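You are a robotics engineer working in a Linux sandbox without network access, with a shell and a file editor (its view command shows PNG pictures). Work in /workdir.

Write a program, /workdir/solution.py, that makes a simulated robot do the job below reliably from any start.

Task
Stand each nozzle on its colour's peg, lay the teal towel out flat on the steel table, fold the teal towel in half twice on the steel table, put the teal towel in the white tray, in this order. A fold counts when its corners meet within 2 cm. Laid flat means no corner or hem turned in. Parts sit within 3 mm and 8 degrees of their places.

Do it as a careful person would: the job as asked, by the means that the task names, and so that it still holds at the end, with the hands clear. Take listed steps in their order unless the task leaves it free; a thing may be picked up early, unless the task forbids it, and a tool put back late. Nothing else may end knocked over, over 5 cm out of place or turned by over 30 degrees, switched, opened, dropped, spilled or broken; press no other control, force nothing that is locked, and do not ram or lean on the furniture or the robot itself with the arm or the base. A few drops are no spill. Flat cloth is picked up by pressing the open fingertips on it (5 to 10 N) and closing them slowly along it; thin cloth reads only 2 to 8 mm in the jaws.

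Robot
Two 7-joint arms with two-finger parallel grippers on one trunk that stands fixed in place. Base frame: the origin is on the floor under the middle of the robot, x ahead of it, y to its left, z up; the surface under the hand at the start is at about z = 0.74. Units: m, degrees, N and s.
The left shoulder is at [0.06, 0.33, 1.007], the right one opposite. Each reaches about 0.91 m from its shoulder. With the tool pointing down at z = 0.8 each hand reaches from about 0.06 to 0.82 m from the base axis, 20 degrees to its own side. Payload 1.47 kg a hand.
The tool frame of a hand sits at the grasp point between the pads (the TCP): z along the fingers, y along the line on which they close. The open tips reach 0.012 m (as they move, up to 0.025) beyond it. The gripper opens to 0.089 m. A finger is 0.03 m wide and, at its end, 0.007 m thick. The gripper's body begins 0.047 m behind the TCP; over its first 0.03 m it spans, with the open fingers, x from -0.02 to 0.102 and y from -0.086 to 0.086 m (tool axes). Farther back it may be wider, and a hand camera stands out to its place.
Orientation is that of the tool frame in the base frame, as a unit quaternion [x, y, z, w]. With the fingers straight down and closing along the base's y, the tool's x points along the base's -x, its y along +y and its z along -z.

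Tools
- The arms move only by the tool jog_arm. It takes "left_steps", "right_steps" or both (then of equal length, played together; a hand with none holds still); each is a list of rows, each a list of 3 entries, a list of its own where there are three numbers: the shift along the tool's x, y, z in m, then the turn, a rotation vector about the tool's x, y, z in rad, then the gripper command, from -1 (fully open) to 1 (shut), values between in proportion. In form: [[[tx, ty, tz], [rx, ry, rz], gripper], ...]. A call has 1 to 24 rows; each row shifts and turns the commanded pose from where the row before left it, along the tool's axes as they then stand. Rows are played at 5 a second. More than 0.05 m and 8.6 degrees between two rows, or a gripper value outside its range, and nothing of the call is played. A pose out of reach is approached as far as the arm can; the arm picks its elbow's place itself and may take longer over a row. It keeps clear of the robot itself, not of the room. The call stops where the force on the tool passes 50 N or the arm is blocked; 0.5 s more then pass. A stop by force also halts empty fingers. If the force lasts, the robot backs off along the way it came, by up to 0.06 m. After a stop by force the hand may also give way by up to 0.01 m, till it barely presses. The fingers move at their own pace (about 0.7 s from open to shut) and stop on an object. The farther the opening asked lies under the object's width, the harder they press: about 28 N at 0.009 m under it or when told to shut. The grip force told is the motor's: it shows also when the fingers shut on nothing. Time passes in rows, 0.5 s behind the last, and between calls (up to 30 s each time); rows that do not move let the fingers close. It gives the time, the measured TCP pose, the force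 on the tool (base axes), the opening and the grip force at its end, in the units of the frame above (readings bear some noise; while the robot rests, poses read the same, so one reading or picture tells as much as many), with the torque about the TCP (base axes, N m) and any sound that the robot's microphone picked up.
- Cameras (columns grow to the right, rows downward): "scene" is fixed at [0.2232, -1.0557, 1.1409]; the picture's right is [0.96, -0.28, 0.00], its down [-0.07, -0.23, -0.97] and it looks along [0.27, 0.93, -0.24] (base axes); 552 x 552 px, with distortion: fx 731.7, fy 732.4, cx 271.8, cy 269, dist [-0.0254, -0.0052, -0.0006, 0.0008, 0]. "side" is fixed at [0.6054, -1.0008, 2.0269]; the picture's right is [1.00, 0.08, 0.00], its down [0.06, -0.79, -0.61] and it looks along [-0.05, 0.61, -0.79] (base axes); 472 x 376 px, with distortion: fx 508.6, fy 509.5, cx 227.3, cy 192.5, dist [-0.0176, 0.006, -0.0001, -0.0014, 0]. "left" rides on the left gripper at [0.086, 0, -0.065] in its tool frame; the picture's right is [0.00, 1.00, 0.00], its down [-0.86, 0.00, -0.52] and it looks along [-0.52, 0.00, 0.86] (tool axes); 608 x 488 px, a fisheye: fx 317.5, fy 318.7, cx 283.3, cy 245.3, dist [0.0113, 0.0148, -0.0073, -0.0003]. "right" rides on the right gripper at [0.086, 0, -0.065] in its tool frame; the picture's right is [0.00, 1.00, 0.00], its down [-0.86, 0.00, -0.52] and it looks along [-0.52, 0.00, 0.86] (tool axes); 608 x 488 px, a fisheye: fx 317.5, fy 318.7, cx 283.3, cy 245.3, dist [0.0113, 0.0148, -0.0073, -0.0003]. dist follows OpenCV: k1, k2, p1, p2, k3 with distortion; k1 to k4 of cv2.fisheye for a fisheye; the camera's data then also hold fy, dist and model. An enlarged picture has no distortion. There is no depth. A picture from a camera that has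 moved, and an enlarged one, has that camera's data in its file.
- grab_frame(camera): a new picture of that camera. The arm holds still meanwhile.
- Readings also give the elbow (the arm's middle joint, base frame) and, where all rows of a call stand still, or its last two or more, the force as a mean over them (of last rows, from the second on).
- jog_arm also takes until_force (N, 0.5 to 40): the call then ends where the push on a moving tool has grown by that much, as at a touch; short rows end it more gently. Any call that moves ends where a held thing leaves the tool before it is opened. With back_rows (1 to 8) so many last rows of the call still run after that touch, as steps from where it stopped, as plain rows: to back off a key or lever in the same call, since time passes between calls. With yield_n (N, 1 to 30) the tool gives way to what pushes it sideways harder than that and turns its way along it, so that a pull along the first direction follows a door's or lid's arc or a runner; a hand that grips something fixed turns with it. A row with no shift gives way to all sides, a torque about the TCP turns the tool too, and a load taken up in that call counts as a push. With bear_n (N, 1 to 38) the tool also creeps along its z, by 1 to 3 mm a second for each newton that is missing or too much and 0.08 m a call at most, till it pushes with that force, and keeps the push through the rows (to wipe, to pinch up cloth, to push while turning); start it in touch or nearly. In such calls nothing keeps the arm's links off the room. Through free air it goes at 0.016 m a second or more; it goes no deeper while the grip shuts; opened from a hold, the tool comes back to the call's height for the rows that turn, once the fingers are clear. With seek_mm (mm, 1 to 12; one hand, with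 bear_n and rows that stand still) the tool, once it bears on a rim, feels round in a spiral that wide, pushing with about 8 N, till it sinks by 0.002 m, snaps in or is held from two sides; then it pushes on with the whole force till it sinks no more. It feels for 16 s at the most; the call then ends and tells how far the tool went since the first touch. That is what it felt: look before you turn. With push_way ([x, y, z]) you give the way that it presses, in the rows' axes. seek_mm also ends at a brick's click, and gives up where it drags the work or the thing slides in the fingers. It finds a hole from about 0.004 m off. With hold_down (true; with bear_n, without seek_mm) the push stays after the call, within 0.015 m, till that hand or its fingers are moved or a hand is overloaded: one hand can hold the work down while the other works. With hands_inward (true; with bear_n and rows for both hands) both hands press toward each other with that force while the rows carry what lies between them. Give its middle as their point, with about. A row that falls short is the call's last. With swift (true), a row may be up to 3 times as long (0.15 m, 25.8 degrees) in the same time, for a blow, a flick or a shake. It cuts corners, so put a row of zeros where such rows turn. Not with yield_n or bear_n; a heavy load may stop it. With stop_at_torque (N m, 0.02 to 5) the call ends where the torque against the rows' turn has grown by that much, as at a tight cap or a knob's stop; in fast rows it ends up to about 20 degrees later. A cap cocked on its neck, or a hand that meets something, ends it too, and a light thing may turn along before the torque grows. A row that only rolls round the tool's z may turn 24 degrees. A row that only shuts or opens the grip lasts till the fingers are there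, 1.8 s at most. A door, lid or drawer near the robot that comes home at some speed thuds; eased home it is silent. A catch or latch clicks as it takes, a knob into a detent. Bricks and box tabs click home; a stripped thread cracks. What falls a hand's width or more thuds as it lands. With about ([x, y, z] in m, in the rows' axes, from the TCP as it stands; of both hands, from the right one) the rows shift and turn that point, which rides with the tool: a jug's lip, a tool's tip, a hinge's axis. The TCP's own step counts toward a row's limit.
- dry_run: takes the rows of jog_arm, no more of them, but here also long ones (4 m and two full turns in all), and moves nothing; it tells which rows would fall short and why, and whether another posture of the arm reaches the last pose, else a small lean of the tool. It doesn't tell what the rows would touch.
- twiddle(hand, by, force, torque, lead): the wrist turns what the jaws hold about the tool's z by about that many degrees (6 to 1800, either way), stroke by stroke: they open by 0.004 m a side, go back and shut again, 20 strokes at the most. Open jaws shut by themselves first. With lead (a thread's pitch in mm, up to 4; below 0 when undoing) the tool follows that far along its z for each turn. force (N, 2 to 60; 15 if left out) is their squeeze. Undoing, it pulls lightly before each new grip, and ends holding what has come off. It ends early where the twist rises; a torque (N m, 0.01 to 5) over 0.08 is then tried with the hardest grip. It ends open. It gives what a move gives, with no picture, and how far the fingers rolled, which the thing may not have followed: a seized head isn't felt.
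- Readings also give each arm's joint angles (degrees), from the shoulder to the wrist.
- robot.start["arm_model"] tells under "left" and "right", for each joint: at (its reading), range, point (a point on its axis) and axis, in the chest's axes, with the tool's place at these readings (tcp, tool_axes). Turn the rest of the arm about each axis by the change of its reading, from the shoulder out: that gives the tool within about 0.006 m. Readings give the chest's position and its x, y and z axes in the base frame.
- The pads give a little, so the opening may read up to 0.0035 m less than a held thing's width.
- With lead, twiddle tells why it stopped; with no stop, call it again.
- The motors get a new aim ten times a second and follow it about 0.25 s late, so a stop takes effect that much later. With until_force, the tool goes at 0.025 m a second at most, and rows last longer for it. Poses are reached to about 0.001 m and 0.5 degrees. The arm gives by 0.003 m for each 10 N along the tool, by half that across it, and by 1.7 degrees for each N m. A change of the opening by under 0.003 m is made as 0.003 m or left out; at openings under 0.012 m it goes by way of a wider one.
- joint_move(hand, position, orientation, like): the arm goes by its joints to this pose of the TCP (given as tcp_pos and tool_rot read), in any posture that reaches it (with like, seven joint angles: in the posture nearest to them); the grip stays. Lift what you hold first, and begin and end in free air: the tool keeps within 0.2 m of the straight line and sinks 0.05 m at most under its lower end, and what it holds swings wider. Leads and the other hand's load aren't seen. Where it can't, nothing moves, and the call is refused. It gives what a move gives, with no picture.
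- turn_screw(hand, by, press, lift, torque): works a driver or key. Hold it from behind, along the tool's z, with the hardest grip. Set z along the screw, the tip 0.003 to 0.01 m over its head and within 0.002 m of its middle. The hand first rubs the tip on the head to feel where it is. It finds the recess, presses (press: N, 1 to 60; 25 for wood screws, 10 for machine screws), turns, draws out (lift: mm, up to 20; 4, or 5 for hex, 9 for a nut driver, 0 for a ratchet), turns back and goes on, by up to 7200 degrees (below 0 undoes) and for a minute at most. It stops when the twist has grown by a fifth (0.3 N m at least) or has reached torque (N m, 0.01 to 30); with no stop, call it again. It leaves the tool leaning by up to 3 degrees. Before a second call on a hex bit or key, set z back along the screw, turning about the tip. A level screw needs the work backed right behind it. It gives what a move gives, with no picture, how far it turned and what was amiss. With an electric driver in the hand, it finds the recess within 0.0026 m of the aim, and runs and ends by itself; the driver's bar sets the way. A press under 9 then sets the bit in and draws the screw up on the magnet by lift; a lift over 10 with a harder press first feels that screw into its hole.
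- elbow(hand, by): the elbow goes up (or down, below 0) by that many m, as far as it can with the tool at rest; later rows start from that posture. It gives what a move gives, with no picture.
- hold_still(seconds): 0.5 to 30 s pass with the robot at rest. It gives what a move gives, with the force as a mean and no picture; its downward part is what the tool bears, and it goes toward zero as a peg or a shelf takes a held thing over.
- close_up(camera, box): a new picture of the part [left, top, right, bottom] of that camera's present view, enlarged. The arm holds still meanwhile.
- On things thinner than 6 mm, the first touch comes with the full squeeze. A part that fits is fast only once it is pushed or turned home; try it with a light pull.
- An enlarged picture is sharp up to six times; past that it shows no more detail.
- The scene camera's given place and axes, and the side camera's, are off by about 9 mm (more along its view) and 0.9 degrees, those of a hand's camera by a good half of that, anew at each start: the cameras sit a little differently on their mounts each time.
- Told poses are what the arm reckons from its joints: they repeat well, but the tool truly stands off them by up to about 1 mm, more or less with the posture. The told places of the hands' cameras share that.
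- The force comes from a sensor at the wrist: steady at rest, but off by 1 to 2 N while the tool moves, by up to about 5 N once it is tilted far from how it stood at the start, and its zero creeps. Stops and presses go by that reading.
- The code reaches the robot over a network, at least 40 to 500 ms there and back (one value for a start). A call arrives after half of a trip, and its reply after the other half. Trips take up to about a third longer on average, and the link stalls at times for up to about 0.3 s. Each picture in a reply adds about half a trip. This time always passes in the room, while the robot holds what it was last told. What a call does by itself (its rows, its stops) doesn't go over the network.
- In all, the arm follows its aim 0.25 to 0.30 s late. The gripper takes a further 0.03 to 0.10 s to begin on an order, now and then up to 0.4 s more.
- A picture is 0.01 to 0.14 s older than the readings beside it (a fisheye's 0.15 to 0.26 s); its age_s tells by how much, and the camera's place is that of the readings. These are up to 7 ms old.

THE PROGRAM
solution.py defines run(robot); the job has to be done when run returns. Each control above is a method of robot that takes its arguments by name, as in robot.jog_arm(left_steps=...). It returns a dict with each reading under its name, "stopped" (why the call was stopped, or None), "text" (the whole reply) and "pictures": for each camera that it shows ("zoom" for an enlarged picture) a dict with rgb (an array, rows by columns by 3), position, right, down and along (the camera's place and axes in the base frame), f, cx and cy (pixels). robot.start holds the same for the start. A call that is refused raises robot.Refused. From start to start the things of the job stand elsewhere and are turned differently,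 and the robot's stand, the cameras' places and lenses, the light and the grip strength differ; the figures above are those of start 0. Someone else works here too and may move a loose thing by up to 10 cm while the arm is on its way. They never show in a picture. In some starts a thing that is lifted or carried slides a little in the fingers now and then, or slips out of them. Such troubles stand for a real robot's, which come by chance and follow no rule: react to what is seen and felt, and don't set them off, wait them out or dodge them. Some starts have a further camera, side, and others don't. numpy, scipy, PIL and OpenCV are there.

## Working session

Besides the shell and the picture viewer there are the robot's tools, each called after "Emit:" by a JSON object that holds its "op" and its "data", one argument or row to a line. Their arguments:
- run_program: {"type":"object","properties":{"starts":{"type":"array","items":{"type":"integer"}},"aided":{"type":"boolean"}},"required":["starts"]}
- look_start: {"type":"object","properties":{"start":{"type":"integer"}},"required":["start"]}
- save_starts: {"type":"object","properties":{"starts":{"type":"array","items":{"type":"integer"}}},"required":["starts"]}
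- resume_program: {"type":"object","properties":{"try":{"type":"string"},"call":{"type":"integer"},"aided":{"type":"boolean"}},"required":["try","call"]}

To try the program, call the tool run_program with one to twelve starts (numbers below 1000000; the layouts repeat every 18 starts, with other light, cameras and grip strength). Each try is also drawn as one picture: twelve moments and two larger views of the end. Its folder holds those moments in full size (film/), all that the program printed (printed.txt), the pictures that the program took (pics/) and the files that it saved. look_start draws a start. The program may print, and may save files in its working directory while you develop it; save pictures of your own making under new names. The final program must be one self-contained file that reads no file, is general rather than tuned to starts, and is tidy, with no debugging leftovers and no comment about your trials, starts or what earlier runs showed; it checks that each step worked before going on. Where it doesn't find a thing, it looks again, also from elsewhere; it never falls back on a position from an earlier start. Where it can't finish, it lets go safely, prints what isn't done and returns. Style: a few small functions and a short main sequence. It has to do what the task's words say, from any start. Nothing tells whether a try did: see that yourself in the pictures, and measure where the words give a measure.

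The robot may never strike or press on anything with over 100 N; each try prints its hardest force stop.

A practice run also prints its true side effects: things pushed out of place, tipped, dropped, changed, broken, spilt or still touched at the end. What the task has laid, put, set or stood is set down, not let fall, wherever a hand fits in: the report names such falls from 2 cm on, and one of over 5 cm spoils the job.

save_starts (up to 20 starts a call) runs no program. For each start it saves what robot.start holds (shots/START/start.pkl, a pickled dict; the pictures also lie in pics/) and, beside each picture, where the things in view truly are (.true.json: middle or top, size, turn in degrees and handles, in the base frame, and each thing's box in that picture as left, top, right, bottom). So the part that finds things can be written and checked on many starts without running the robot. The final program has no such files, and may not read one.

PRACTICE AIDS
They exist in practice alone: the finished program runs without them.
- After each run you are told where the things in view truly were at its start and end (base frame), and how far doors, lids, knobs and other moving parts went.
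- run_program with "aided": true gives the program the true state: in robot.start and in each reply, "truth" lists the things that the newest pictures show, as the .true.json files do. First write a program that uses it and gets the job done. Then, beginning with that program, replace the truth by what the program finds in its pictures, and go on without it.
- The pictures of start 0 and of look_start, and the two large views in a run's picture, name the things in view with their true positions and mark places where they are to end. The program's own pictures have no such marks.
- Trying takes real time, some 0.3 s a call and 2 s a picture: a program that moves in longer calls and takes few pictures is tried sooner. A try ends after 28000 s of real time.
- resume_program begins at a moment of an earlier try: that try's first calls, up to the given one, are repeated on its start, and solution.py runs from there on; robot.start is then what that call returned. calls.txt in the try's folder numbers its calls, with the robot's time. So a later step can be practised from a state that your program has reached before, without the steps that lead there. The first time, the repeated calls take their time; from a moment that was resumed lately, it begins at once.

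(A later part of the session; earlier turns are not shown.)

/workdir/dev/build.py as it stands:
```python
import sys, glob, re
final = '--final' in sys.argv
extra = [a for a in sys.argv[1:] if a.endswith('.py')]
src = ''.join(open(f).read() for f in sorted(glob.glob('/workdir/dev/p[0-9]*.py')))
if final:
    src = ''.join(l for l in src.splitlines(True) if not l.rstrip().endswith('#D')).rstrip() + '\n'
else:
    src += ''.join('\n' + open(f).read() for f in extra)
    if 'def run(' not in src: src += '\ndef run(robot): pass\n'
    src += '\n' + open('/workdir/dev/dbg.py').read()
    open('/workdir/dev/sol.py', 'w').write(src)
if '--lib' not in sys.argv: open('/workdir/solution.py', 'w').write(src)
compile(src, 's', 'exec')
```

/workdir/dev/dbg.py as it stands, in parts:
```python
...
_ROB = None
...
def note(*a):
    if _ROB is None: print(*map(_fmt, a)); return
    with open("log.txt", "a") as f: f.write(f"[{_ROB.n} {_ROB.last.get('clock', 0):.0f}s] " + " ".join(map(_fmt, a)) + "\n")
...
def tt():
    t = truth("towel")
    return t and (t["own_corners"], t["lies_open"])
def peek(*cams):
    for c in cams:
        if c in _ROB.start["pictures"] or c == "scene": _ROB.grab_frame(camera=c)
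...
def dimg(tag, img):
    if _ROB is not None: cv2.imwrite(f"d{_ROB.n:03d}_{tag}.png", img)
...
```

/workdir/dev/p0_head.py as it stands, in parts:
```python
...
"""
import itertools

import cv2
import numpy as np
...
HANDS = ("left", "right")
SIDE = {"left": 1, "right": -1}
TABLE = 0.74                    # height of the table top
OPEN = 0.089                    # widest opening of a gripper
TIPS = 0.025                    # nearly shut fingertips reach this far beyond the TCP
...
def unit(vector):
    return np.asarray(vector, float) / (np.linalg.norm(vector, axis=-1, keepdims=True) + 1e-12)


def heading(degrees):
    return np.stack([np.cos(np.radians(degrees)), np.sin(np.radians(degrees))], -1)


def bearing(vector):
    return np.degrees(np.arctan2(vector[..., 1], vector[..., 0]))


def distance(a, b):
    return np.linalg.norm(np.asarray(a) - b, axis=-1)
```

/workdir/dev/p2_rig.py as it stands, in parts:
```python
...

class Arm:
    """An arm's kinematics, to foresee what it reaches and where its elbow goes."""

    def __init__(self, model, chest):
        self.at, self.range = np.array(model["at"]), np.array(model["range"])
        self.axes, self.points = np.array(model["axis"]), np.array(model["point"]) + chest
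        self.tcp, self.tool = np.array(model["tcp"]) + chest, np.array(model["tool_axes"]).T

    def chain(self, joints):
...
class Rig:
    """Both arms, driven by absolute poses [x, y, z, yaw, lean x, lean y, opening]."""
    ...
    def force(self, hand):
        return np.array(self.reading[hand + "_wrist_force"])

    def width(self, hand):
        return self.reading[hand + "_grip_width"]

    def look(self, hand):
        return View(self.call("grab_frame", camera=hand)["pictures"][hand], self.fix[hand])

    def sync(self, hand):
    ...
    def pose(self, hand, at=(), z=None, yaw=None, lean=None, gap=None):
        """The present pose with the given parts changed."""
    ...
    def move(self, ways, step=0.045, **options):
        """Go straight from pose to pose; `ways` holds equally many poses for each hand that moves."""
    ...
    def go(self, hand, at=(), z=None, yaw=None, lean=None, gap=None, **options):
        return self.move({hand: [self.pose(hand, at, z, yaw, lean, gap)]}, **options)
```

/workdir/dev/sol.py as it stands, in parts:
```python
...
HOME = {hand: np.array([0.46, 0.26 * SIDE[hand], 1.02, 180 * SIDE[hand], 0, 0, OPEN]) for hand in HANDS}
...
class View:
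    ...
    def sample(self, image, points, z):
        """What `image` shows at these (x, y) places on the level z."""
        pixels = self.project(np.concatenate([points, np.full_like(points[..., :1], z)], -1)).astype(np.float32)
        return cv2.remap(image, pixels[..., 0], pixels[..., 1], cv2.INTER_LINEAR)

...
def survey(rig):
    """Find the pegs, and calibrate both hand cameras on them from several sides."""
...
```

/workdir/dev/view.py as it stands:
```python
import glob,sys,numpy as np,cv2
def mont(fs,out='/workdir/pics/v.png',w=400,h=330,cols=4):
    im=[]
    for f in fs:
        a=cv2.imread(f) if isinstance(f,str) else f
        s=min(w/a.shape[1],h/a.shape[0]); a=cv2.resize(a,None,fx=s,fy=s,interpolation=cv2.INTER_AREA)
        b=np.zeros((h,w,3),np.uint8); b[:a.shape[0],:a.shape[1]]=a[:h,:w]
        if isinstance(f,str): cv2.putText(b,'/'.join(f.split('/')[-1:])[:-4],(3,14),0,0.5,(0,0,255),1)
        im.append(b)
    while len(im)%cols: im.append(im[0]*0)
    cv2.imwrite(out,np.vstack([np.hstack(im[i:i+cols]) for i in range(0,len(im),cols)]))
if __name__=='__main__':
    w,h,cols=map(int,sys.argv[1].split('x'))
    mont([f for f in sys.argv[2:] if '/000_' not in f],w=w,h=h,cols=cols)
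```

View /workdir/pics/v.png

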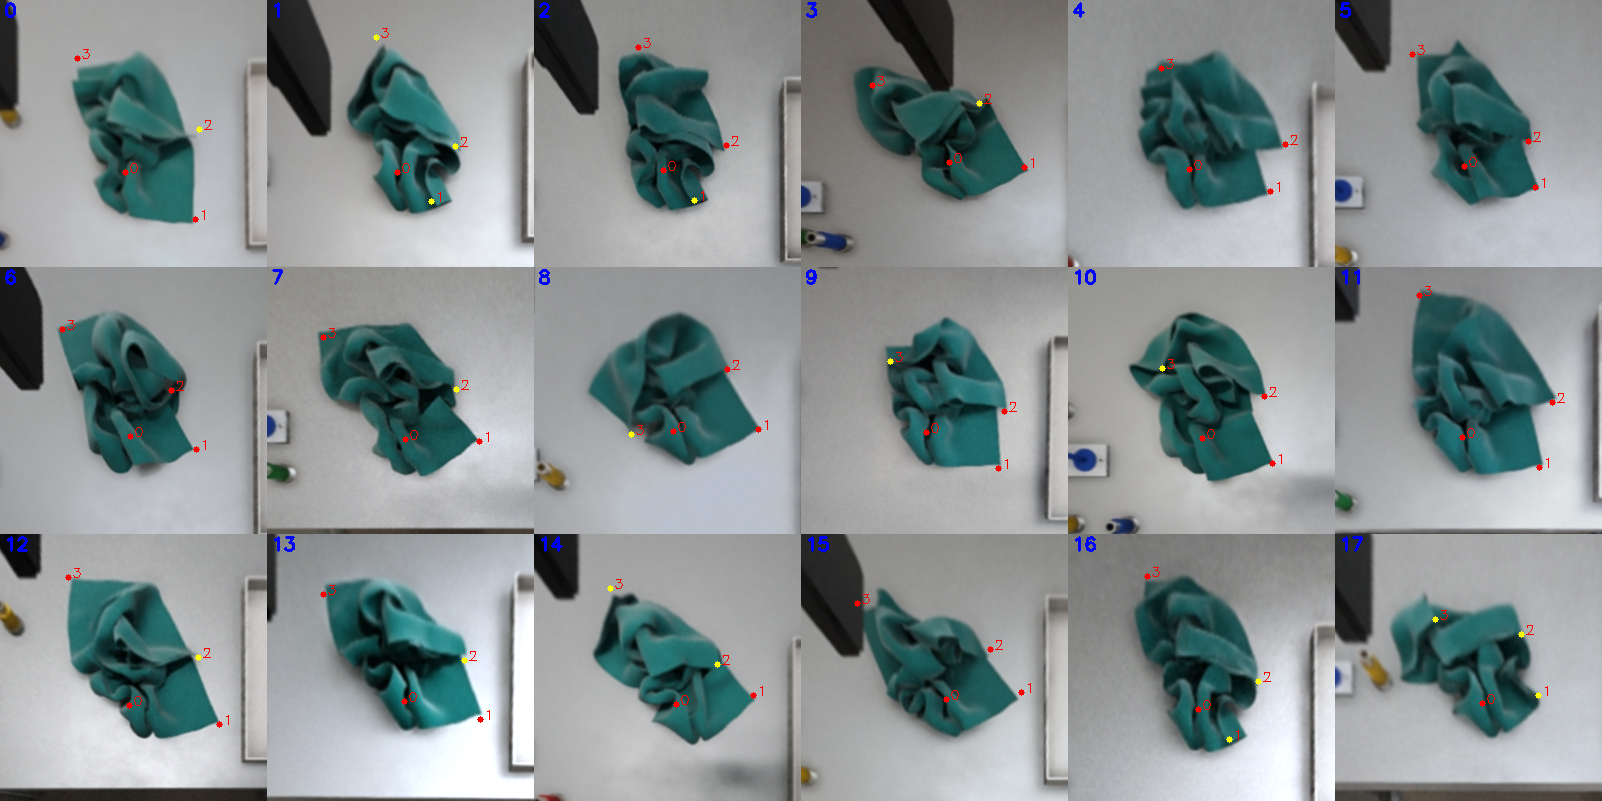

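```bash
cd /workdir/dev; python - <<'E'
import re
s=open('p0_head.py').read()
s=s.replace("import itertools\n","import itertools\nimport time\n")
s=s.replace('TABLE = 0.74 ','SHOULDER = {hand: np.array([0.06, 0.33 * SIDE[hand], 1.007]) for hand in HANDS}\nTABLE = 0.74 ')
open('p0_head.py','w').write(s)
s=open('p2_rig.py').read()
s=s.replace('''    def look(self, hand):
        return''','''    def look(self, hand):
        time.sleep(0.35)                    # a picture is older than its readings: let the arm come to rest
        return''')
s=s.replace('''class Arm:''','''def reaching_lean(hand, point):
    """The least outward lean of the fingers with which the arm reaches a point with some bend to spare."""
    offset = np.asarray(point) - SHOULDER[hand]
    for tilt in range(0, 46):
        cos, sin = heading(tilt)
        if np.hypot(np.hypot(*offset[:2]) - 0.25 * sin - 0.076 * cos, offset[2] + 0.25 * cos - 0.076 * sin) < 0.625:
            break
    return tilt * unit(offset[:2])


class Arm:''')
open('p2_rig.py','w').write(s)
E
cat > p5_towel.py <<'E'
# ---------------------------------------------------------------- seeing the towel

CELL = 0.002
GRID = np.stack(np.meshgrid(np.arange(0.2, 1.1, CELL), np.arange(-0.7, 0.7, CELL), indexing="ij"), -1)
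CLOTH_Z = TABLE + 0.002


def look_down(rig, bench):
    """Both cameras' views of the middle of the table."""
    rig.move({hand: [rig.pose(hand, (bench.front + 0.10, bench.middle + 0.15 * SIDE[hand], 1.05), yaw=180 * SIDE[hand],
                              lean=(20, -8 * SIDE[hand]), gap=OPEN)] for hand in HANDS}, swift=True)
    return [rig.look(hand) for hand in HANDS]


class Towel:
    """The towel's outline on the table top, as far as all views agree on it."""

    def __init__(self, views):
        votes = [view.sample(view.mask("teal").astype(np.float32), GRID, CLOTH_Z) for view in views]
        mask = (np.min(votes, 0) > 0.5).astype(np.uint8)
        outlines = cv2.findContours(mask, cv2.RETR_EXTERNAL, cv2.CHAIN_APPROX_NONE)[0]
        outline = max(outlines, key=cv2.contourArea)
        self.mask = cv2.drawContours(np.zeros_like(mask), [outline], 0, 1, cv2.FILLED)
        self.outline = GRID[outline[:, 0, 1], outline[:, 0, 0]]
        self.points = GRID[self.mask > 0]
        self.area = len(self.points) * CELL ** 2
        self.views = views

    def inward(self, tip, reach=0.04):
        return unit(self.points[distance(self.points, tip) < reach].mean(0) - tip)


# ---------------------------------------------------------------- handling cloth

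PINCH_GAP = 0.04
TOUCH_Z = TABLE + TIPS


def wrist_yaw(hand, closing, camera):
    """The yaw at which the jaws close along one bearing and the camera stands out nearest to another."""
    options = [SIDE[hand] * ((SIDE[hand] * (closing + 90) - 40) % 180 + extra) for extra in (40, 220)]
    return max((yaw for yaw in options if abs(yaw) < 305), key=lambda yaw: -heading(yaw) @ heading(camera))


def pinch(rig, grips, gap=PINCH_GAP, press=0.002):
    """Press the open fingertips on the cloth at {hand: (place, yaw)} and close them along it."""
    above = {hand: rig.pose(hand, (*place, TOUCH_Z + 0.09), yaw=yaw, lean=reaching_lean(hand, (*place, TOUCH_Z)), gap=gap)
             for hand, (place, yaw) in grips.items()}
    rig.move({hand: [pose] for hand, pose in above.items()}, swift=True)
    rig.move({hand: [rig.pose(hand, z=TOUCH_Z + 0.02)] for hand in grips})
    for hand in grips:
        rig.go(hand, z=TOUCH_Z - 0.005, until_force=4)
        note("  touch", hand, rig.place(hand), rig.force(hand))  #D
    rig.move({hand: [rig.pose(hand, z=rig.aim[hand][2] - press)] for hand in grips})
    note("  press", [rig.force(hand) for hand in grips])  #D
    rig.move({hand: [rig.pose(hand, z=rig.aim[hand][2] + 0.001 * part, gap=gap * (1 - part)) for part in (0.2, 0.4, 0.6, 1, 1, 1)]
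              for hand in grips})
    note("  shut", [(rig.width(hand), rig.force(hand)) for hand in grips])  #D
    rig.move({hand: [rig.pose(hand, z=TOUCH_Z + 0.03)] for hand in grips}, step=0.015)
    note("  lifted", [rig.width(hand) for hand in grips])  #D
    return all(rig.width(hand) > 0.001 for hand in grips)


def abreast(rig, x, y, z, span):
    """Both hands side by side, holding a line of cloth across the table."""
    points = {hand: (x, y + SIDE[hand] * span / 2, z) for hand in HANDS}
    return {hand: rig.pose(hand, point, yaw=270 * SIDE[hand], lean=reaching_lean(hand, point)) for hand, point in points.items()}


def carry(rig, stations, **options):
    return rig.move({hand: [station[hand] for station in stations] for hand in HANDS}, **options)


def span_of(rig):
    return distance(rig.place("left"), rig.place("right"))


def stretch(rig, bench):
    """Lift the towel by the two pinches and draw it taut; gives the distance between them."""
    span = max(span_of(rig) - 0.02, 0.17)
    rig.move({hand: [rig.pose(hand, z=TABLE + 0.2)] for hand in HANDS})
    x, z = bench.front + 0.02, TOUCH_Z + 0.35
    carry(rig, [abreast(rig, x, bench.middle, z, span)])
    carry(rig, [abreast(rig, x, bench.middle, z, 0.45)], until_force=3)
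    note("  taut", span_of(rig), rig.force("left"), rig.force("right"), rig.width("left"), rig.width("right"))  #D
    return span_of(rig)


def lay(rig, bench, span, hang):
    """Let the hanging end touch down near the front edge and lay the rest out away from it."""
    near = bench.front + 0.03
    carry(rig, [abreast(rig, near - 0.03, bench.middle, TOUCH_Z + hang + 0.01, span),
                abreast(rig, near + hang - 0.04, bench.middle, TOUCH_Z + 0.03, span),
                abreast(rig, near + hang - 0.01, bench.middle, TOUCH_Z + 0.005, span)], step=0.03)
    peek("scene", "left")  #D
    let_go(rig, HANDS)


def let_go(rig, hands):
    rig.move({hand: [rig.pose(hand, gap=0.015), rig.pose(hand, gap=0.03), rig.pose(hand, gap=0.03),
                     rig.pose(hand, z=rig.aim[hand][2] + 0.08, gap=0.03)] for hand in hands})


E
cat >> dbg.py <<'E'
def plan_image(tag, towel, bench, marks=()):
    sel = (slice(int((bench.front - 0.25) / CELL), int((bench.front + 0.22) / CELL)), slice(int((bench.middle + 0.4) / CELL), int((bench.middle + 1.0) / CELL)))
    g = cv2.resize(GRID[sel].astype(np.float32), None, fx=1.5, fy=1.5)[::-1, ::-1].copy()
    v = towel.views[0]
    im = np.clip(v.sample(v.balanced, g, CLOTH_Z) * 170, 0, 255).astype(np.uint8)[:, :, ::-1].copy()
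    px = lambda p: tuple(int(round(a)) for a in ((g[0, 0] - p[:2]) / (CELL / 1.5))[::-1])
    for p in towel.outline[::3]: cv2.circle(im, px(p), 0, (0, 255, 255), -1)
    t = tt()
    for i, k in enumerate(t[0] if t else []):
        cv2.circle(im, px(np.array(k)), 2, (0, 0, 255), -1); cv2.putText(im, str(i), px(np.array(k)), 0, 0.5, (0, 0, 255), 1)
    for p in marks: cv2.circle(im, px(np.array(p)), 6, (255, 0, 0), 1)
    dimg(tag, im)
E
cat > e7.py <<'E'
def true_grips(towel, pair, edge):
    c = np.array(tt()[0])[:, :2]
    a, b = sorted((c[pair[0]], c[pair[1]]), key=lambda p: -p[1])
    grips = {}
    for hand, p, q in (("left", a, b), ("right", b, a)):
        n = towel.inward(p)
        if edge:
            u = unit(q - p); m = np.array([-u[1], u[0]]); m = m * np.sign(m @ n)
            grips[hand] = (p + 0.012 * u + 0.004 * m, wrist_yaw(hand, bearing(m), bearing(p - q)))
        else:
            grips[hand] = (p + 0.008 * n, wrist_yaw(hand, bearing(n), bearing(p - q)))
    return grips

def see(rig, bench, tag):
    towel = Towel(look_down(rig, bench))
    note(tag, tt(), towel.area)
    plan_image(tag, towel, bench)
    return towel

def run(robot):
    rig = Rig(robot)
    bench = survey(rig)
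    bench.middle = bench.rack[1] - 0.305
    towel = see(rig, bench, "start")
    for k in range(3):
        c = np.array(tt()[0])[:, :2]
        if k == 0: pair = (1, 3)
        elif k == 1: pair = max([(1, 2), (0, 3)], key=lambda p: distance(c[p[0]], c[p[1]]))
        else: pair = min([(1, 2), (0, 3)], key=lambda p: c[p[0], 0] + c[p[1], 0])
        pinch(rig, true_grips(towel, pair, k == 2))
        span = stretch(rig, bench)
        peek("scene")
        lay(rig, bench, span - 0.006, 0.2 if span > 0.37 else 0.25)
        towel = see(rig, bench, f"lay{k}")
E
python build.py e7.py
```

```text
(no output)
```

Emit:
{"op": "run_program", "data": {
  "starts": [6,7,11,12],
  "aided": true
}}

```text
start 6: the program crashed; ended at 68 s after 34 calls; force stops 0; side effects: dr towel on the floor; picture: runs/008_start6/film.png
truly, at the start (base frame, m): red flow nozzle middle [0.412, 0.389, 0.762], turned -8.0 degrees; yellow flow nozzle middle [0.49, 0.384, 0.762], turned 162.0 degrees; green flow nozzle middle [0.477, 0.226, 0.762], turned -67.0 degrees; blue flow nozzle middle [0.454, 0.284, 0.762], turned -94.0 degrees; teal towel middle [0.636, -0.061, 0.762], its own corners [[0.584, -0.056, 0.741], [0.565, -0.156, 0.741], [0.653, -0.118, 0.742], [0.747, 0.047, 0.741]], 31% lying open; steel table top [0.685, -0.05, 0.74], turned -90.0 degrees; white tray top [0.565, -0.365, 0.744], turned -90.0 degrees; white tray middle [0.565, -0.365, 0.752], turned -90.0 degrees
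truly, at the end (base frame, m): red flow nozzle middle [0.412, 0.389, 0.762], turned -8.0 degrees; yellow flow nozzle middle [0.49, 0.384, 0.762], turned 162.0 degrees; green flow nozzle middle [0.477, 0.226, 0.762], turned -67.0 degrees; blue flow nozzle middle [0.454, 0.284, 0.762], turned -94.0 degrees; teal towel middle [0.348, -0.292, 0.012], its own corners [[0.389, -0.145, 0.001], [0.193, -0.195, 0.001], [0.417, -0.267, 0.003], [0.384, -0.326, 0.001]], 38% lying open; steel table top [0.685, -0.05, 0.74], turned -90.0 degrees; white tray top [0.565, -0.365, 0.744], turned -90.0 degrees; white tray middle [0.565, -0.365, 0.752], turned -90.0 degrees
truly, parts that move: bench multimeter range knob turns from 0 (shut) to 180 (open) degrees: 0 at the start, 0 to 0 on the way, 0 at the end
Traceback (most recent call last):
  File "solution.py", line 700, in run
    _run(_ROB)
    ~~~~^^^^^^
  File "solution.py", line 654, in run
    towel = see(rig, bench, f"lay{k}")
  File "solution.py", line 635, in see
    towel = Towel(look_down(rig, bench))
  File "solution.py", line 538, in __init__
    outline = max(outlines, key=cv2.contourArea)
ValueError: max() iterable argument is empty

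start 7: the program ran to its end; ended at 138 s after 72 calls; force stops 0; side effects: none; picture: runs/008_start7/film.png
truly, at the start (base frame, m): red flow nozzle middle [0.419, 0.269, 0.762], turned 77.0 degrees; yellow flow nozzle middle [0.561, 0.27, 0.762], turned -36.0 degrees; green flow nozzle middle [0.422, 0.199, 0.762], turned -99.0 degrees; blue flow nozzle middle [0.373, 0.344, 0.762], turned 17.0 degrees; teal towel middle [0.534, 0.033, 0.759], its own corners [[0.476, 0.027, 0.741], [0.473, -0.086, 0.741], [0.542, -0.054, 0.762], [0.631, 0.151, 0.741]], 31% lying open; steel table top [0.635, 0.0, 0.74], turned -90.0 degrees; white tray top [0.515, -0.315, 0.744], turned -90.0 degrees; white tray middle [0.515, -0.315, 0.752], turned -90.0 degrees
truly, at the end (base frame, m): red flow nozzle middle [0.419, 0.269, 0.762], turned 77.0 degrees; yellow flow nozzle middle [0.561, 0.27, 0.762], turned -36.0 degrees; green flow nozzle middle [0.422, 0.199, 0.762], turned -99.0 degrees; blue flow nozzle middle [0.373, 0.344, 0.762], turned 17.0 degrees; teal towel middle [0.526, -0.018, 0.744], its own corners [[0.644, -0.14, 0.751], [0.396, -0.181, 0.76], [0.41, 0.055, 0.742], [0.648, 0.162, 0.758]], 79% lying open; steel table top [0.635, 0.0, 0.74], turned -90.0 degrees; white tray top [0.516, -0.311, 0.744], turned -90.0 degrees; white tray middle [0.516, -0.311, 0.752], turned -90.0 degrees
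truly, parts that move: bench multimeter range knob turns from 0 (shut) to 180 (open) degrees: 0 at the start, 0 to 0 on the way, 0 at the end

start 11: the program ran to its end; ended at 141 s after 72 calls; force stops 0; side effects: none; picture: runs/008_start11/film.png
truly, at the start (base frame, m): red flow nozzle middle [0.509, 0.322, 0.762], turned 158.0 degrees; yellow flow nozzle middle [0.477, 0.247, 0.762], turned 104.0 degrees; green flow nozzle middle [0.477, 0.17, 0.762], turned 45.0 degrees; blue flow nozzle middle [0.482, 0.382, 0.762], turned -98.0 degrees; teal towel middle [0.635, -0.014, 0.755], its own corners [[0.581, -0.004, 0.741], [0.536, -0.121, 0.741], [0.635, -0.141, 0.741], [0.797, 0.061, 0.741]], 40% lying open; steel table top [0.735, 0.0, 0.74], turned -90.0 degrees; white tray top [0.615, -0.315, 0.744], turned -90.0 degrees; white tray middle [0.615, -0.315, 0.752], turned -90.0 degrees
truly, at the end (base frame, m): red flow nozzle middle [0.509, 0.322, 0.762], turned 158.0 degrees; yellow flow nozzle middle [0.477, 0.247, 0.762], turned 104.0 degrees; green flow nozzle middle [0.477, 0.17, 0.762], turned 45.0 degrees; blue flow nozzle middle [0.482, 0.382, 0.762], turned -98.0 degrees; teal towel middle [0.686, -0.04, 0.748], its own corners [[0.746, 0.169, 0.741], [0.526, 0.018, 0.741], [0.678, -0.034, 0.742], [0.748, -0.129, 0.771]], 51% lying open; steel table top [0.735, 0.0, 0.74], turned -90.0 degrees; white tray top [0.617, -0.317, 0.744], turned -90.0 degrees; white tray middle [0.617, -0.317, 0.752], turned -90.0 degrees
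truly, parts that move: bench multimeter range knob turns from 0 (shut) to 180 (open) degrees: 0 at the start, 0 to 0 on the way, 0 at the end

start 12: the program crashed; ended at 103 s after 52 calls; force stops 0; side effects: dr towel on the floor; picture: runs/008_start12/film.png
truly, at the start (base frame, m): red flow nozzle middle [0.455, 0.234, 0.762], turned 134.0 degrees; yellow flow nozzle middle [0.642, 0.106, 0.762], turned -38.0 degrees; green flow nozzle middle [0.424, 0.175, 0.762], turned 94.0 degrees; blue flow nozzle middle [0.455, 0.443, 0.762], turned 1.0 degrees; teal towel middle [0.579, -0.08, 0.759], its own corners [[0.523, -0.074, 0.741], [0.494, -0.21, 0.741], [0.586, -0.177, 0.758], [0.718, 0.019, 0.741]], 37% lying open; steel table top [0.685, -0.05, 0.74], turned -90.0 degrees; white tray top [0.565, -0.365, 0.744], turned -90.0 degrees; white tray middle [0.565, -0.365, 0.752], turned -90.0 degrees
truly, at the end (base frame, m): red flow nozzle middle [0.455, 0.234, 0.762], turned 134.0 degrees; yellow flow nozzle middle [0.642, 0.106, 0.762], turned -38.0 degrees; green flow nozzle middle [0.424, 0.175, 0.762], turned 94.0 degrees; blue flow nozzle middle [0.455, 0.443, 0.762], turned 1.0 degrees; teal towel middle [0.358, -0.232, 0.014], its own corners [[0.379, -0.057, 0.006], [0.244, -0.11, 0.001], [0.44, -0.265, 0.001], [0.369, -0.294, 0.001]], 35% lying open; steel table top [0.685, -0.05, 0.74], turned -90.0 degrees; white tray top [0.569, -0.363, 0.744], turned -91.0 degrees; white tray middle [0.569, -0.363, 0.752], turned -91.0 degrees
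truly, parts that move: bench multimeter range knob turns from 0 (shut) to 180 (open) degrees: 0 at the start, 0 to 0 on the way, 0 at the end
Traceback (most recent call last):
  File "solution.py", line 700, in run
    _run(_ROB)
    ~~~~^^^^^^
  File "solution.py", line 654, in run
    towel = see(rig, bench, f"lay{k}")
  File "solution.py", line 635, in see
    towel = Towel(look_down(rig, bench))
  File "solution.py", line 538, in __init__
    outline = max(outlines, key=cv2.contourArea)
ValueError: max() iterable argument is empty
```

```bash
cd /workdir/runs; for s in 6 7 11 12; do echo == $s; grep -v "tuck\|calib" 008_start$s/log.txt | cut -c1-170; done; grep calib 008*/log.txt | cut -c1-70; cd ../dev; python view.py 300x235x4 ../runs/008_start7/d*.png ../runs/008_start11/d*.png ../runs/008_start12/d*.png ../runs/008_start6/d*.png
```

```text
== 6
[16 23s] start [[[0.584,-0.056,0.741],[0.565,-0.156,0.741],[0.653,-0.118,0.742],[0.747,0.047,0.741]],0.31] 0.0298
[19 31s]   touch left [0.7435,0.0402,0.7692] [0.1,-0.3,0.4]
[20 33s]   touch right [0.5678,-0.148,0.7668] [0.0,-0.3,1.2]
[21 34s]   press [[0.1,-0.1,2.7],[0.0,-0.7,3.7]]
[22 42s]   shut [[0.,[0.3,-0.5,2.3]],[0.0021,[-0.5,0.0,3.9]]]
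[23 44s]   lifted [0.,0.0021]
[26 55s]   taut 0.4489 [-0.3,0.1,-0.1] [0.1,0.0,-0.1] 0. 0.0021
== 7
[17 22s] start [[[0.476,0.027,0.741],[0.473,-0.086,0.741],[0.542,-0.054,0.762],[0.631,0.151,0.741]],0.31] 0.0308
[20 30s]   touch left [0.6274,0.1441,0.766] [0.0,0.1,1.1]
[21 32s]   touch right [0.474,-0.0779,0.7662] [0.3,0.1,1.1]
[22 33s]   press [[-0.7,0.3,2.8],[0.2,0.7,3.2]]
[23 40s]   shut [[0.0021,[0.0,-0.5,2.6]],[0.0021,[-0.5,0.6,4.0]]]
[24 42s]   lifted [0.0021,0.0021]
[27 52s]   taut 0.449 [-0.1,-2.0,0.0] [0.1,2.2,-0.1] 0.0021 0.0021
[35 62s] lay0 [[[0.367,-0.106,0.744],[0.573,-0.232,0.766],[0.391,0.057,0.741],[0.581,0.162,0.742]],0.55] 0.0571
[38 68s]   touch left [0.5818,0.1538,0.7668] [0.0,-0.2,1.3]
[39 70s]   touch right [0.3746,-0.1056,0.7659] [-0.7,0.1,2.4]
[40 71s]   press [[-0.7,0.0,3.0],[-0.4,0.6,4.8]]
[41 79s]   shut [[0.006,[-0.1,-0.2,3.6]],[0.,[0.2,0.4,4.5]]]
[42 80s]   lifted [0.0023,0.]
[45 88s]   taut 0.4503 [-0.5,-0.2,-0.1] [0.1,0.2,0.3] 0.0023 0.
[53 98s] lay1 [[[0.314,0.183,0.708],[0.52,0.161,0.757],[0.36,0.186,0.755],[0.565,0.223,0.759]],0.3] 0.0298
[56 106s]   touch left [0.5519,0.2241,0.7662] [-0.2,-0.2,1.4]
[57 108s]   touch right [0.3245,0.188,0.7661] [-0.1,0.1,1.4]
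[58 108s]   press [[-0.6,0.1,3.5],[-0.2,-0.4,3.8]]
[59 116s]   shut [[0.0113,[-0.3,0.4,3.9]],[0.0016,[0.1,0.3,3.2]]]
[60 117s]   lifted [0.0108,0.0016]
[63 125s]   taut 0.2999 [0.0,-2.2,0.0] [-0.4,2.3,0.1] 0.0023 0.0016
[72 136s] lay2 [[[0.644,-0.14,0.751],[0.396,-0.181,0.76],[0.41,0.055,0.742],[0.648,0.162,0.758]],0.79] 0.0832
== 11
[17 20s] start [[[0.581,-0.004,0.741],[0.536,-0.121,0.741],[0.635,-0.141,0.741],[0.797,0.061,0.741]],0.4] 0.0404
[20 26s]   touch left [0.7906,0.0563,0.7723] [0.3,-0.3,1.2]
[21 28s]   touch right [0.5409,-0.1133,0.766] [-0.2,-0.1,1.0]
[22 29s]   press [[0.0,-0.1,2.5],[-0.9,-0.2,3.5]]
[23 37s]   shut [[0.,[0.0,0.0,-0.2]],[0.0022,[-0.3,0.4,3.7]]]
[24 38s]   lifted [0.,0.0022]
[27 48s]   taut 0.4494 [-0.2,-0.6,-0.8] [0.1,0.5,-0.4] 0. 0.0022
[35 57s] lay0 [[[0.473,-0.136,0.758],[0.661,-0.236,0.757],[0.445,-0.174,0.741],[0.527,-0.082,0.741]],0.3] 0.0302
[38 64s]   touch left [0.4528,-0.1787,0.7824] [-0.5,0.0,0.2]
[39 66s]   touch right [0.6527,-0.2372,0.7699] [0.0,-0.1,1.5]
[40 67s]   press [[-1.2,0.8,1.7],[-0.3,0.2,3.3]]
[41 83s]   shut [[0.0029,[0.2,-0.2,-0.1]],[0.0014,[-0.4,0.1,2.6]]]
[42 84s]   lifted [0.0029,0.0014]
[46 96s]   taut 0.2652 [-0.3,-2.5,-0.2] [-0.3,2.2,-0.5] 0.0025 0.0014
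[54 106s] lay1 [[[0.664,0.133,0.748],[0.743,-0.103,0.752],[0.419,0.028,0.687],[0.484,0.027,0.75]],0.51] 0.0511
[57 114s]   touch left [0.6556,0.1243,0.7657] [0.3,-0.4,1.0]
[58 115s]   touch right [0.4925,0.0372,0.7667] [-0.3,0.2,1.1]
[59 116s]   press [[-0.8,0.2,2.8],[-0.5,0.3,3.0]]
[60 119s]   shut [[0.0022,[0.1,-0.4,2.2]],[0.0029,[-0.1,0.2,3.0]]]
[61 121s]   lifted [0.0022,0.0029]
[64 130s]   taut 0.2676 [0.2,-2.6,0.3] [-0.2,2.3,0.1] 0.0014 0.0029
[72 140s] lay2 [[[0.746,0.169,0.741],[0.526,0.018,0.741],[0.678,-0.034,0.742],[0.748,-0.129,0.771]],0.51] 0.0536
== 12
[16 22s] start [[[0.523,-0.074,0.741],[0.494,-0.21,0.741],[0.586,-0.177,0.758],[0.718,0.019,0.741]],0.37] 0.0374
[19 31s]   touch left [0.712,0.0134,0.7678] [-0.1,0.1,1.1]
[20 33s]   touch right [0.4981,-0.2032,0.7668] [0.1,0.1,1.5]
[21 34s]   press [[-0.4,0.1,2.6],[-0.7,-0.1,3.9]]
[22 38s]   shut [[0.,[-0.6,0.2,2.7]],[0.002,[0.2,0.7,3.3]]]
[23 39s]   lifted [0.,0.002]
[26 52s]   taut 0.449 [-0.1,0.1,0.0] [-0.2,0.0,-0.5] 0. 0.002
[34 63s] lay0 [[[0.441,-0.086,0.743],[0.584,-0.284,0.756],[0.396,-0.29,0.591],[0.365,-0.321,0.491]],0.38] 0.0331
[37 71s]   touch left [0.4407,-0.0943,0.7657] [-0.2,0.3,0.7]
[38 73s]   touch right [0.3725,-0.3212,0.767] [-0.2,0.5,2.4]
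[39 74s]   press [[-0.7,0.4,2.6],[-0.3,-0.1,4.4]]
[40 77s]   shut [[0.,[-0.7,0.0,2.6]],[0.,[-0.1,0.1,-0.1]]]
[41 79s]   lifted [0.,0.]
[44 90s]   taut 0.4482 [-0.3,0.1,-0.2] [-0.3,0.1,-0.1] 0. 0.
008_start11/log.txt:[14 18s] calib 24 8 rms mm 0.146 fix [-1.3044,-0.6
008_start12/log.txt:[13 20s] calib 23 7 rms mm 0.137 fix [1.1404,0.262
008_start6/log.txt:[13 20s] calib 22 6 rms mm 0.1761 fix [1.4928,2.606
008_start7/log.txt:[14 20s] calib 23 7 rms mm 0.2091 fix [-6.2583,3.28
```

View /workdir/pics/v.png

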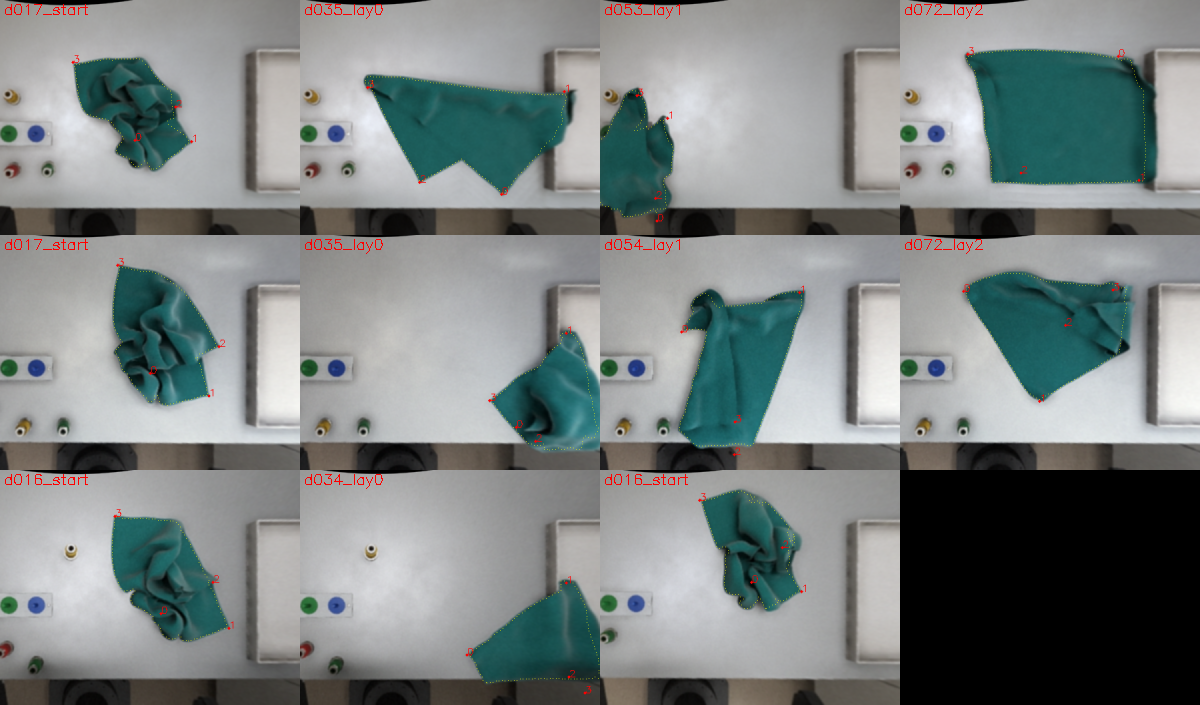

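```bash
cd /workdir/dev; ls ../runs/008_start7/pics | tr '\n' ' '; sed -n 17,35p ../runs/008_start7/trace.txt | cut -c1-60,400-700 | grep -v "^$" | cut -c1-200; d=../runs/008_start7/pics; python view.py 400x380x3 $(ls $d/*scene.png $d/*left.png | grep -v 000_ | sort | sed -n '5,7p;13,15p')
```

```text
000_left.json 000_left.png 000_right.json 000_right.png 000_scene.json 000_scene.png 000_side.json 000_side.png 006_left.json 006_left.png 008_left.json 008_left.png 011_left.json 011_left.png 013_right.json 013_right.png 016_right.json 016_right.png 020_left.json 020_left.png 021_right.json 021_right.png 035_scene.json 035_scene.png 037_scene.json 037_scene.png 038_left.json 038_left.png 042_left.json 042_left.png 043_right.json 043_right.png 057_scene.json 057_scene.png 059_scene.json 059_scene.png 060_left.json 060_left.png 064_left.json 064_left.png 065_right.json 065_right.png 079_scene.json 079_scene.png 081_scene.json 081_scene.png 082_left.json 082_left.png 086_left.json 086_left.png 088_right.json 088_right.png 17 grab_frame t=22.0 w=36 {camera:right}  T[[0.476,0.027,0.7
18 jog_arm t=26.2 w=39 {left_steps:7 right_steps:7 swift:Tru
19 jog_arm t=28.1 w=40 {left_steps:2 right_steps:2} l:[0.627
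20 jog_arm t=29.9 w=44 {left_steps:1 until_force:4} l:[0.627s much as was asked; the commanded pose now lies on the row's line, as far along as the tool got
21 jog_arm t=31.8 w=49 {right_steps:1 until_force:4} r:[0.47by as much as was asked; the commanded pose now lies on the row's line, as far along as the tool got
22 jog_arm t=32.7 w=51 {left_steps:1 right_steps:1} l:[0.627
23 jog_arm t=40.4 w=67 {left_steps:6 right_steps:6} l:[0.627
24 jog_arm t=42.2 w=73 {left_steps:2 right_steps:2} l:[0.626
25 jog_arm t=43.7 w=79 {left_steps:4 right_steps:4} l:[0.626
26 jog_arm t=47.8 w=92 {left_steps:17 right_steps:17} l:[0.3
27 jog_arm t=52.5 w=110 {left_steps:3 right_steps:3 until_fo
28 grab_frame t=52.5 w=112 {camera:scene}  T[[0.336,-0.078,0
29 jog_arm t=56.6 w=128 {left_steps:16 right_steps:16} l:[0.
30 grab_frame t=56.6 w=129 {camera:scene}  T[[0.375,-0.094,0
31 grab_frame t=56.6 w=132 {camera:left}  T[[0.375,-0.094,0.
32 jog_arm t=60.0 w=142 {left_steps:5 right_steps:5} l:[0.55
33 jog_arm t=62.1 w=147 {left_steps:6 right_steps:6 swift:Tr
34 grab_frame t=62.1 w=149 {camera:left}  T[[0.367,-0.106,0.
35 grab_frame t=62.1 w=151 {camera:right}  T[[0.367,-0.106,0
```

View /workdir/pics/v.png

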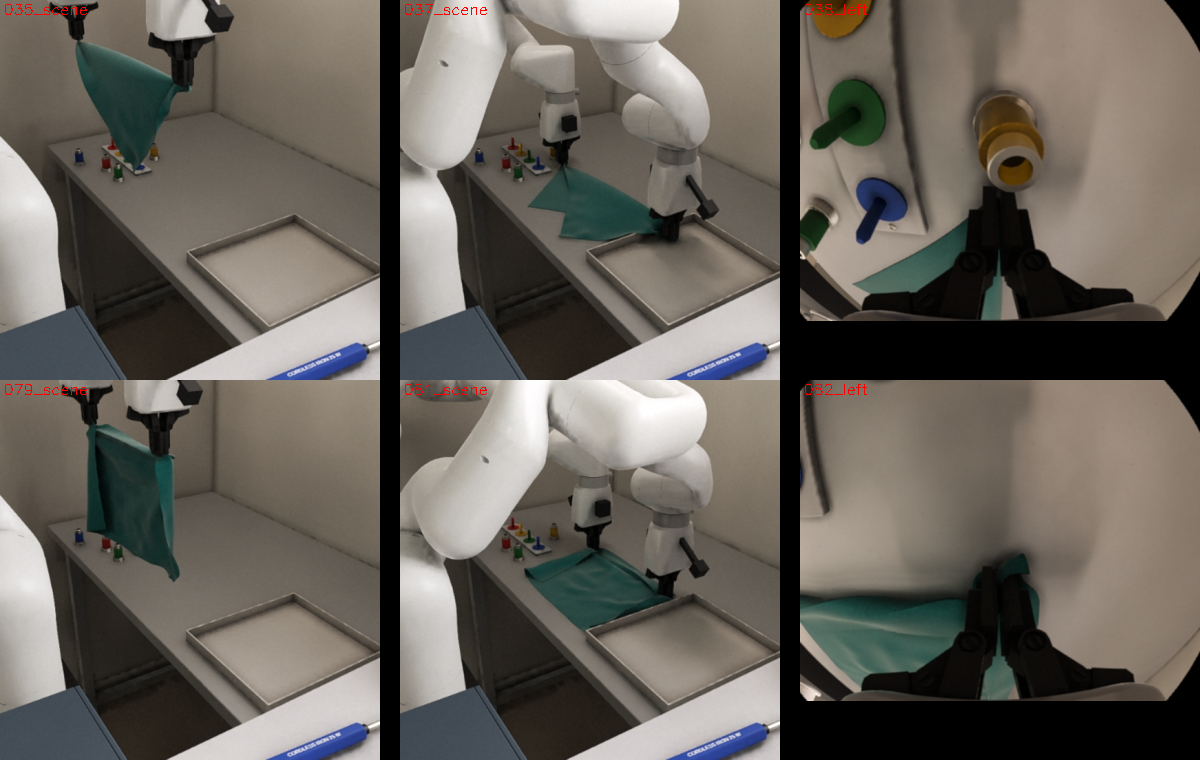

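```bash
cd /workdir/dev; python - <<'E'
s=open('p5_towel.py').read()
a=s.index('def pinch(')
s=s[:a]+'''def pinch(rig, grips, gap=PINCH_GAP, press=0.0045, steps=4):
    """Press the open fingertips on the cloth at {hand: (place, yaw)} and close them along it."""
    above = {hand: rig.pose(hand, (*place, TOUCH_Z + 0.09), yaw=yaw, lean=reaching_lean(hand, (*place, TOUCH_Z)), gap=gap)
             for hand, (place, yaw) in grips.items()}
    rig.move({hand: [pose] for hand, pose in above.items()}, swift=True)
    rig.move({hand: [rig.pose(hand, z=TOUCH_Z + 0.015)] for hand in grips})
    for hand in grips:
        rig.go(hand, z=TOUCH_Z - 0.005, until_force=4)
    rig.move({hand: [rig.pose(hand, z=rig.aim[hand][2] - press)] for hand in grips})
    note("  press", [(rig.aim[hand], rig.force(hand)[2]) for hand in grips])  #D
    rig.move({hand: [rig.pose(hand, gap=opening) for opening in np.linspace(gap, 0, steps + 1)[1:]] for hand in grips})
    note("  shut", [(rig.width(hand), rig.force(hand)) for hand in grips])  #D
    zoom(grips)  #D
    rig.move({hand: [rig.pose(hand, z=TOUCH_Z + 0.03)] for hand in grips}, step=0.015)
    note("  lifted", [rig.width(hand) for hand in grips])  #D
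    return holding(rig, grips)


def holding(rig, hands):
    return all(rig.width(hand) > 0.0007 for hand in hands)


def abreast(rig, x, y, z, span, yaws=None):
    """Both hands side by side, holding a line of cloth across the table."""
    points = {hand: (x, y + SIDE[hand] * span / 2, z) for hand in HANDS}
    return {hand: rig.pose(hand, point, yaw=yaws and yaws[hand], lean=reaching_lean(hand, point)) for hand, point in points.items()}


def carry(rig, stations, **options):
    return rig.move({hand: [station[hand] for station in stations] for hand in HANDS}, **options)


def span_of(rig):
    return distance(rig.place("left"), rig.place("right"))


def stretch(rig, bench, yaws):
    """Lift the towel by the two pinches and draw it taut; gives the distance between them."""
    span = max(span_of(rig) - 0.02, 0.17)
    rig.move({hand: [rig.pose(hand, z=TABLE + 0.2)] for hand in HANDS})
    x, z = bench.front + 0.12, TOUCH_Z + 0.3
    carry(rig, [abreast(rig, x, bench.middle, z, span, yaws)])
    carry(rig, [abreast(rig, x, bench.middle, z, 0.46)], until_force=2)
    note("  taut", span_of(rig), rig.force("left"), rig.force("right"), rig.width("left"), rig.width("right"))  #D
    return span_of(rig)


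def lay(rig, bench, span, hang, height=0.005):
    """Let the hanging end touch down near the front edge and lay the rest out away from it."""
    near, y = bench.front + 0.03, bench.middle + max(span / 2 - 0.165, 0)
    carry(rig, [abreast(rig, near - 0.02, y, TOUCH_Z + hang + 0.02, span),
                abreast(rig, near + hang - 0.04, y, TOUCH_Z + 0.03, span),
                abreast(rig, near + hang - 0.01, y, TOUCH_Z + height, span)], step=0.03)


def let_go(rig, hands):
    rig.move({hand: [rig.pose(hand, gap=0.03), rig.pose(hand, z=rig.aim[hand][2] + 0.08, gap=0.03)] for hand in hands})


'''
open('p5_towel.py','w').write(s)
E
cat >> dbg.py <<'E'
ZOOM = [False]
def zoom(hands, size=70):
    if not ZOOM[0]: return
    for hand in hands:
        if ZOOM[0] is not True and hand != ZOOM[0]: continue
        p = _ROB.last["pictures"].get(hand) if 0 else _ROB.start["pictures"][hand]
        cx, cy = p["cx"], p["cy"] + 35
        _ROB.close_up(camera=hand, box=[int(cx - size), int(cy - size), int(cx + size), int(cy + size)])
def flatness():
    c = np.array(tt()[0]); d = lambda i, j: round(float(distance(c[i], c[j])) * 1000)
    return f"sides {d(0,1)} {d(2,3)} | {d(1,2)} {d(0,3)} | {d(0,2)} {d(1,3)} z{((c[:,2]-0.74)*1000).round().astype(int).tolist()} open {tt()[1]}"
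E
cat > e8.py <<'E'
def true_grips(towel, a, b, mode, inset):
    if a[1] < b[1]: a, b = b, a
    grips, turn = {}, (90 - bearing(a - b) + 180) % 360 - 180
    for hand, p, q in (("left", a, b), ("right", b, a)):
        n = towel.inward(p)
        lean = reaching_lean(hand, (*p, TOUCH_Z))
        if np.linalg.norm(lean) > 2:
            grips[hand] = (p + 0.018 * n + 0.01 * unit(lean), wrist_yaw(hand, bearing(lean) + 90, 0))
        elif mode == "bis":
            grips[hand] = (p + inset * n, wrist_yaw(hand, bearing(n), bearing(p - q) * 0.6))
        else:
            u = unit(q - p); m = np.array([-u[1], u[0]]); m = m * np.sign(m @ n)
            if mode == "perp": grips[hand] = (p + 0.010 * u + inset * m, wrist_yaw(hand, bearing(m), bearing(p - q)))
            else: grips[hand] = (p + 0.010 * m + inset * u, wrist_yaw(hand, bearing(u), 0))
    return grips, turn

def see(rig, bench, tag):
    towel = Towel(look_down(rig, bench))
    note(tag, flatness(), towel.area)
    plan_image(tag, towel, bench)
    return towel

def clipyaw(hand, yaw): return SIDE[hand] * float(np.clip(SIDE[hand] * yaw, 30, 305))

def dump_single(rig, bench):
    for hand in HANDS:
        if holding(rig, [hand]):
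            other = HANDS[1 - HANDS.index(hand)]
            rig.move({other: [HOME[other]]}, swift=True)
            rig.go(hand, (bench.front + 0.1, bench.middle - 0.1 * SIDE[hand], 1.1), lean=(0, 0))
            rig.go(hand, (bench.front + 0.22, bench.middle + 0.14 * SIDE[hand], 0.78))
            let_go(rig, [hand])

def run(robot):
    rig = Rig(robot)
    bench = survey(rig)
    bench.middle = bench.rack[1] - 0.305
    towel = see(rig, bench, "start")
    seed = int(abs(robot.start["left_tcp_pos"][0]) * 1e4)
    variants = [("far", "bis", 0.002, "open"), ("near", "bis", 0.002, "wipe"), ("far", "perp", 0.002, "open"), ("near", "perp", 0.002, "wipe"),
                ("far", "along", 0.002, "open"), ("near", "bis", -0.005, "open")]
    for k in range(7):
        c = np.array(tt()[0])
        tips = [towel.outline[distance(towel.outline, p[:2]).argmin()] for p in c]
        bad = np.array([distance(t, p[:2]) + 0.3 * (p[2] - 0.741) + max(0, bench.front + 0.01 - p[0]) * 3 for t, p in zip(tips, c)])
        flat = tt()[1] > 0.88
        side, mode, inset, release = variants[(seed + k) % 6] if flat else ("near", "bis", 0.006, "open")
        if flat:
            pair = (min if side == "near" else max)([(1, 2), (0, 3)], key=lambda p: c[p[0], 0] + c[p[1], 0])
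        else:
            pair = min([(1, 2), (0, 3), (1, 3), (0, 2)], key=lambda p: bad[list(p)].sum() + (0.015 if sum(p) % 2 == 0 else 0) + 0.1 * max(0, 0.2 - abs(c[p[0], 1] - c[p[1], 1])))
        note("ROUND", k, pair, flat and (side, mode, inset, release))
        ZOOM[0] = flat and "left"
        grips, turn = true_grips(towel, tips[pair[0]], tips[pair[1]], mode, inset)
        yaws = {hand: clipyaw(hand, grips[hand][1] + turn) for hand in HANDS}
        if flat and side == "near" and mode == "bis":
            yaws = {hand: clipyaw(hand, yaws[hand] + 90 * SIDE[hand]) for hand in HANDS}
        if not pinch(rig, grips):
            rig.move({hand: [rig.pose(hand, z=TOUCH_Z + 0.005)] for hand in HANDS})
            let_go(rig, HANDS)
        else:
            span = stretch(rig, bench, yaws)
            if not holding(rig, HANDS):
                dump_single(rig, bench)
            else:
                lay(rig, bench, span - (0.03 if span > 0.39 else 0.015), 0.21 if span > 0.39 else 0.25, 0.004)
                zoom(HANDS)
                if release == "wipe":
                    way = {hand: unit([1, SIDE[hand] * (mode == "bis")]) for hand in HANDS}
                    rig.move({hand: [rig.pose(hand, gap=0.012)] for hand in HANDS})
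                    rig.move({hand: [rig.pose(hand, rig.aim[hand][:2] + 0.035 * way[hand])] for hand in HANDS}, step=0.01)
                else:
                    rig.move({hand: [rig.pose(hand, gap=0.04)] for hand in HANDS})
                zoom(HANDS)
                rig.move({hand: [rig.pose(hand, z=TOUCH_Z + 0.08)] for hand in HANDS})
        towel = see(rig, bench, f"lay{k}")
E
python build.py e8.py
```

```text
(no output)
```

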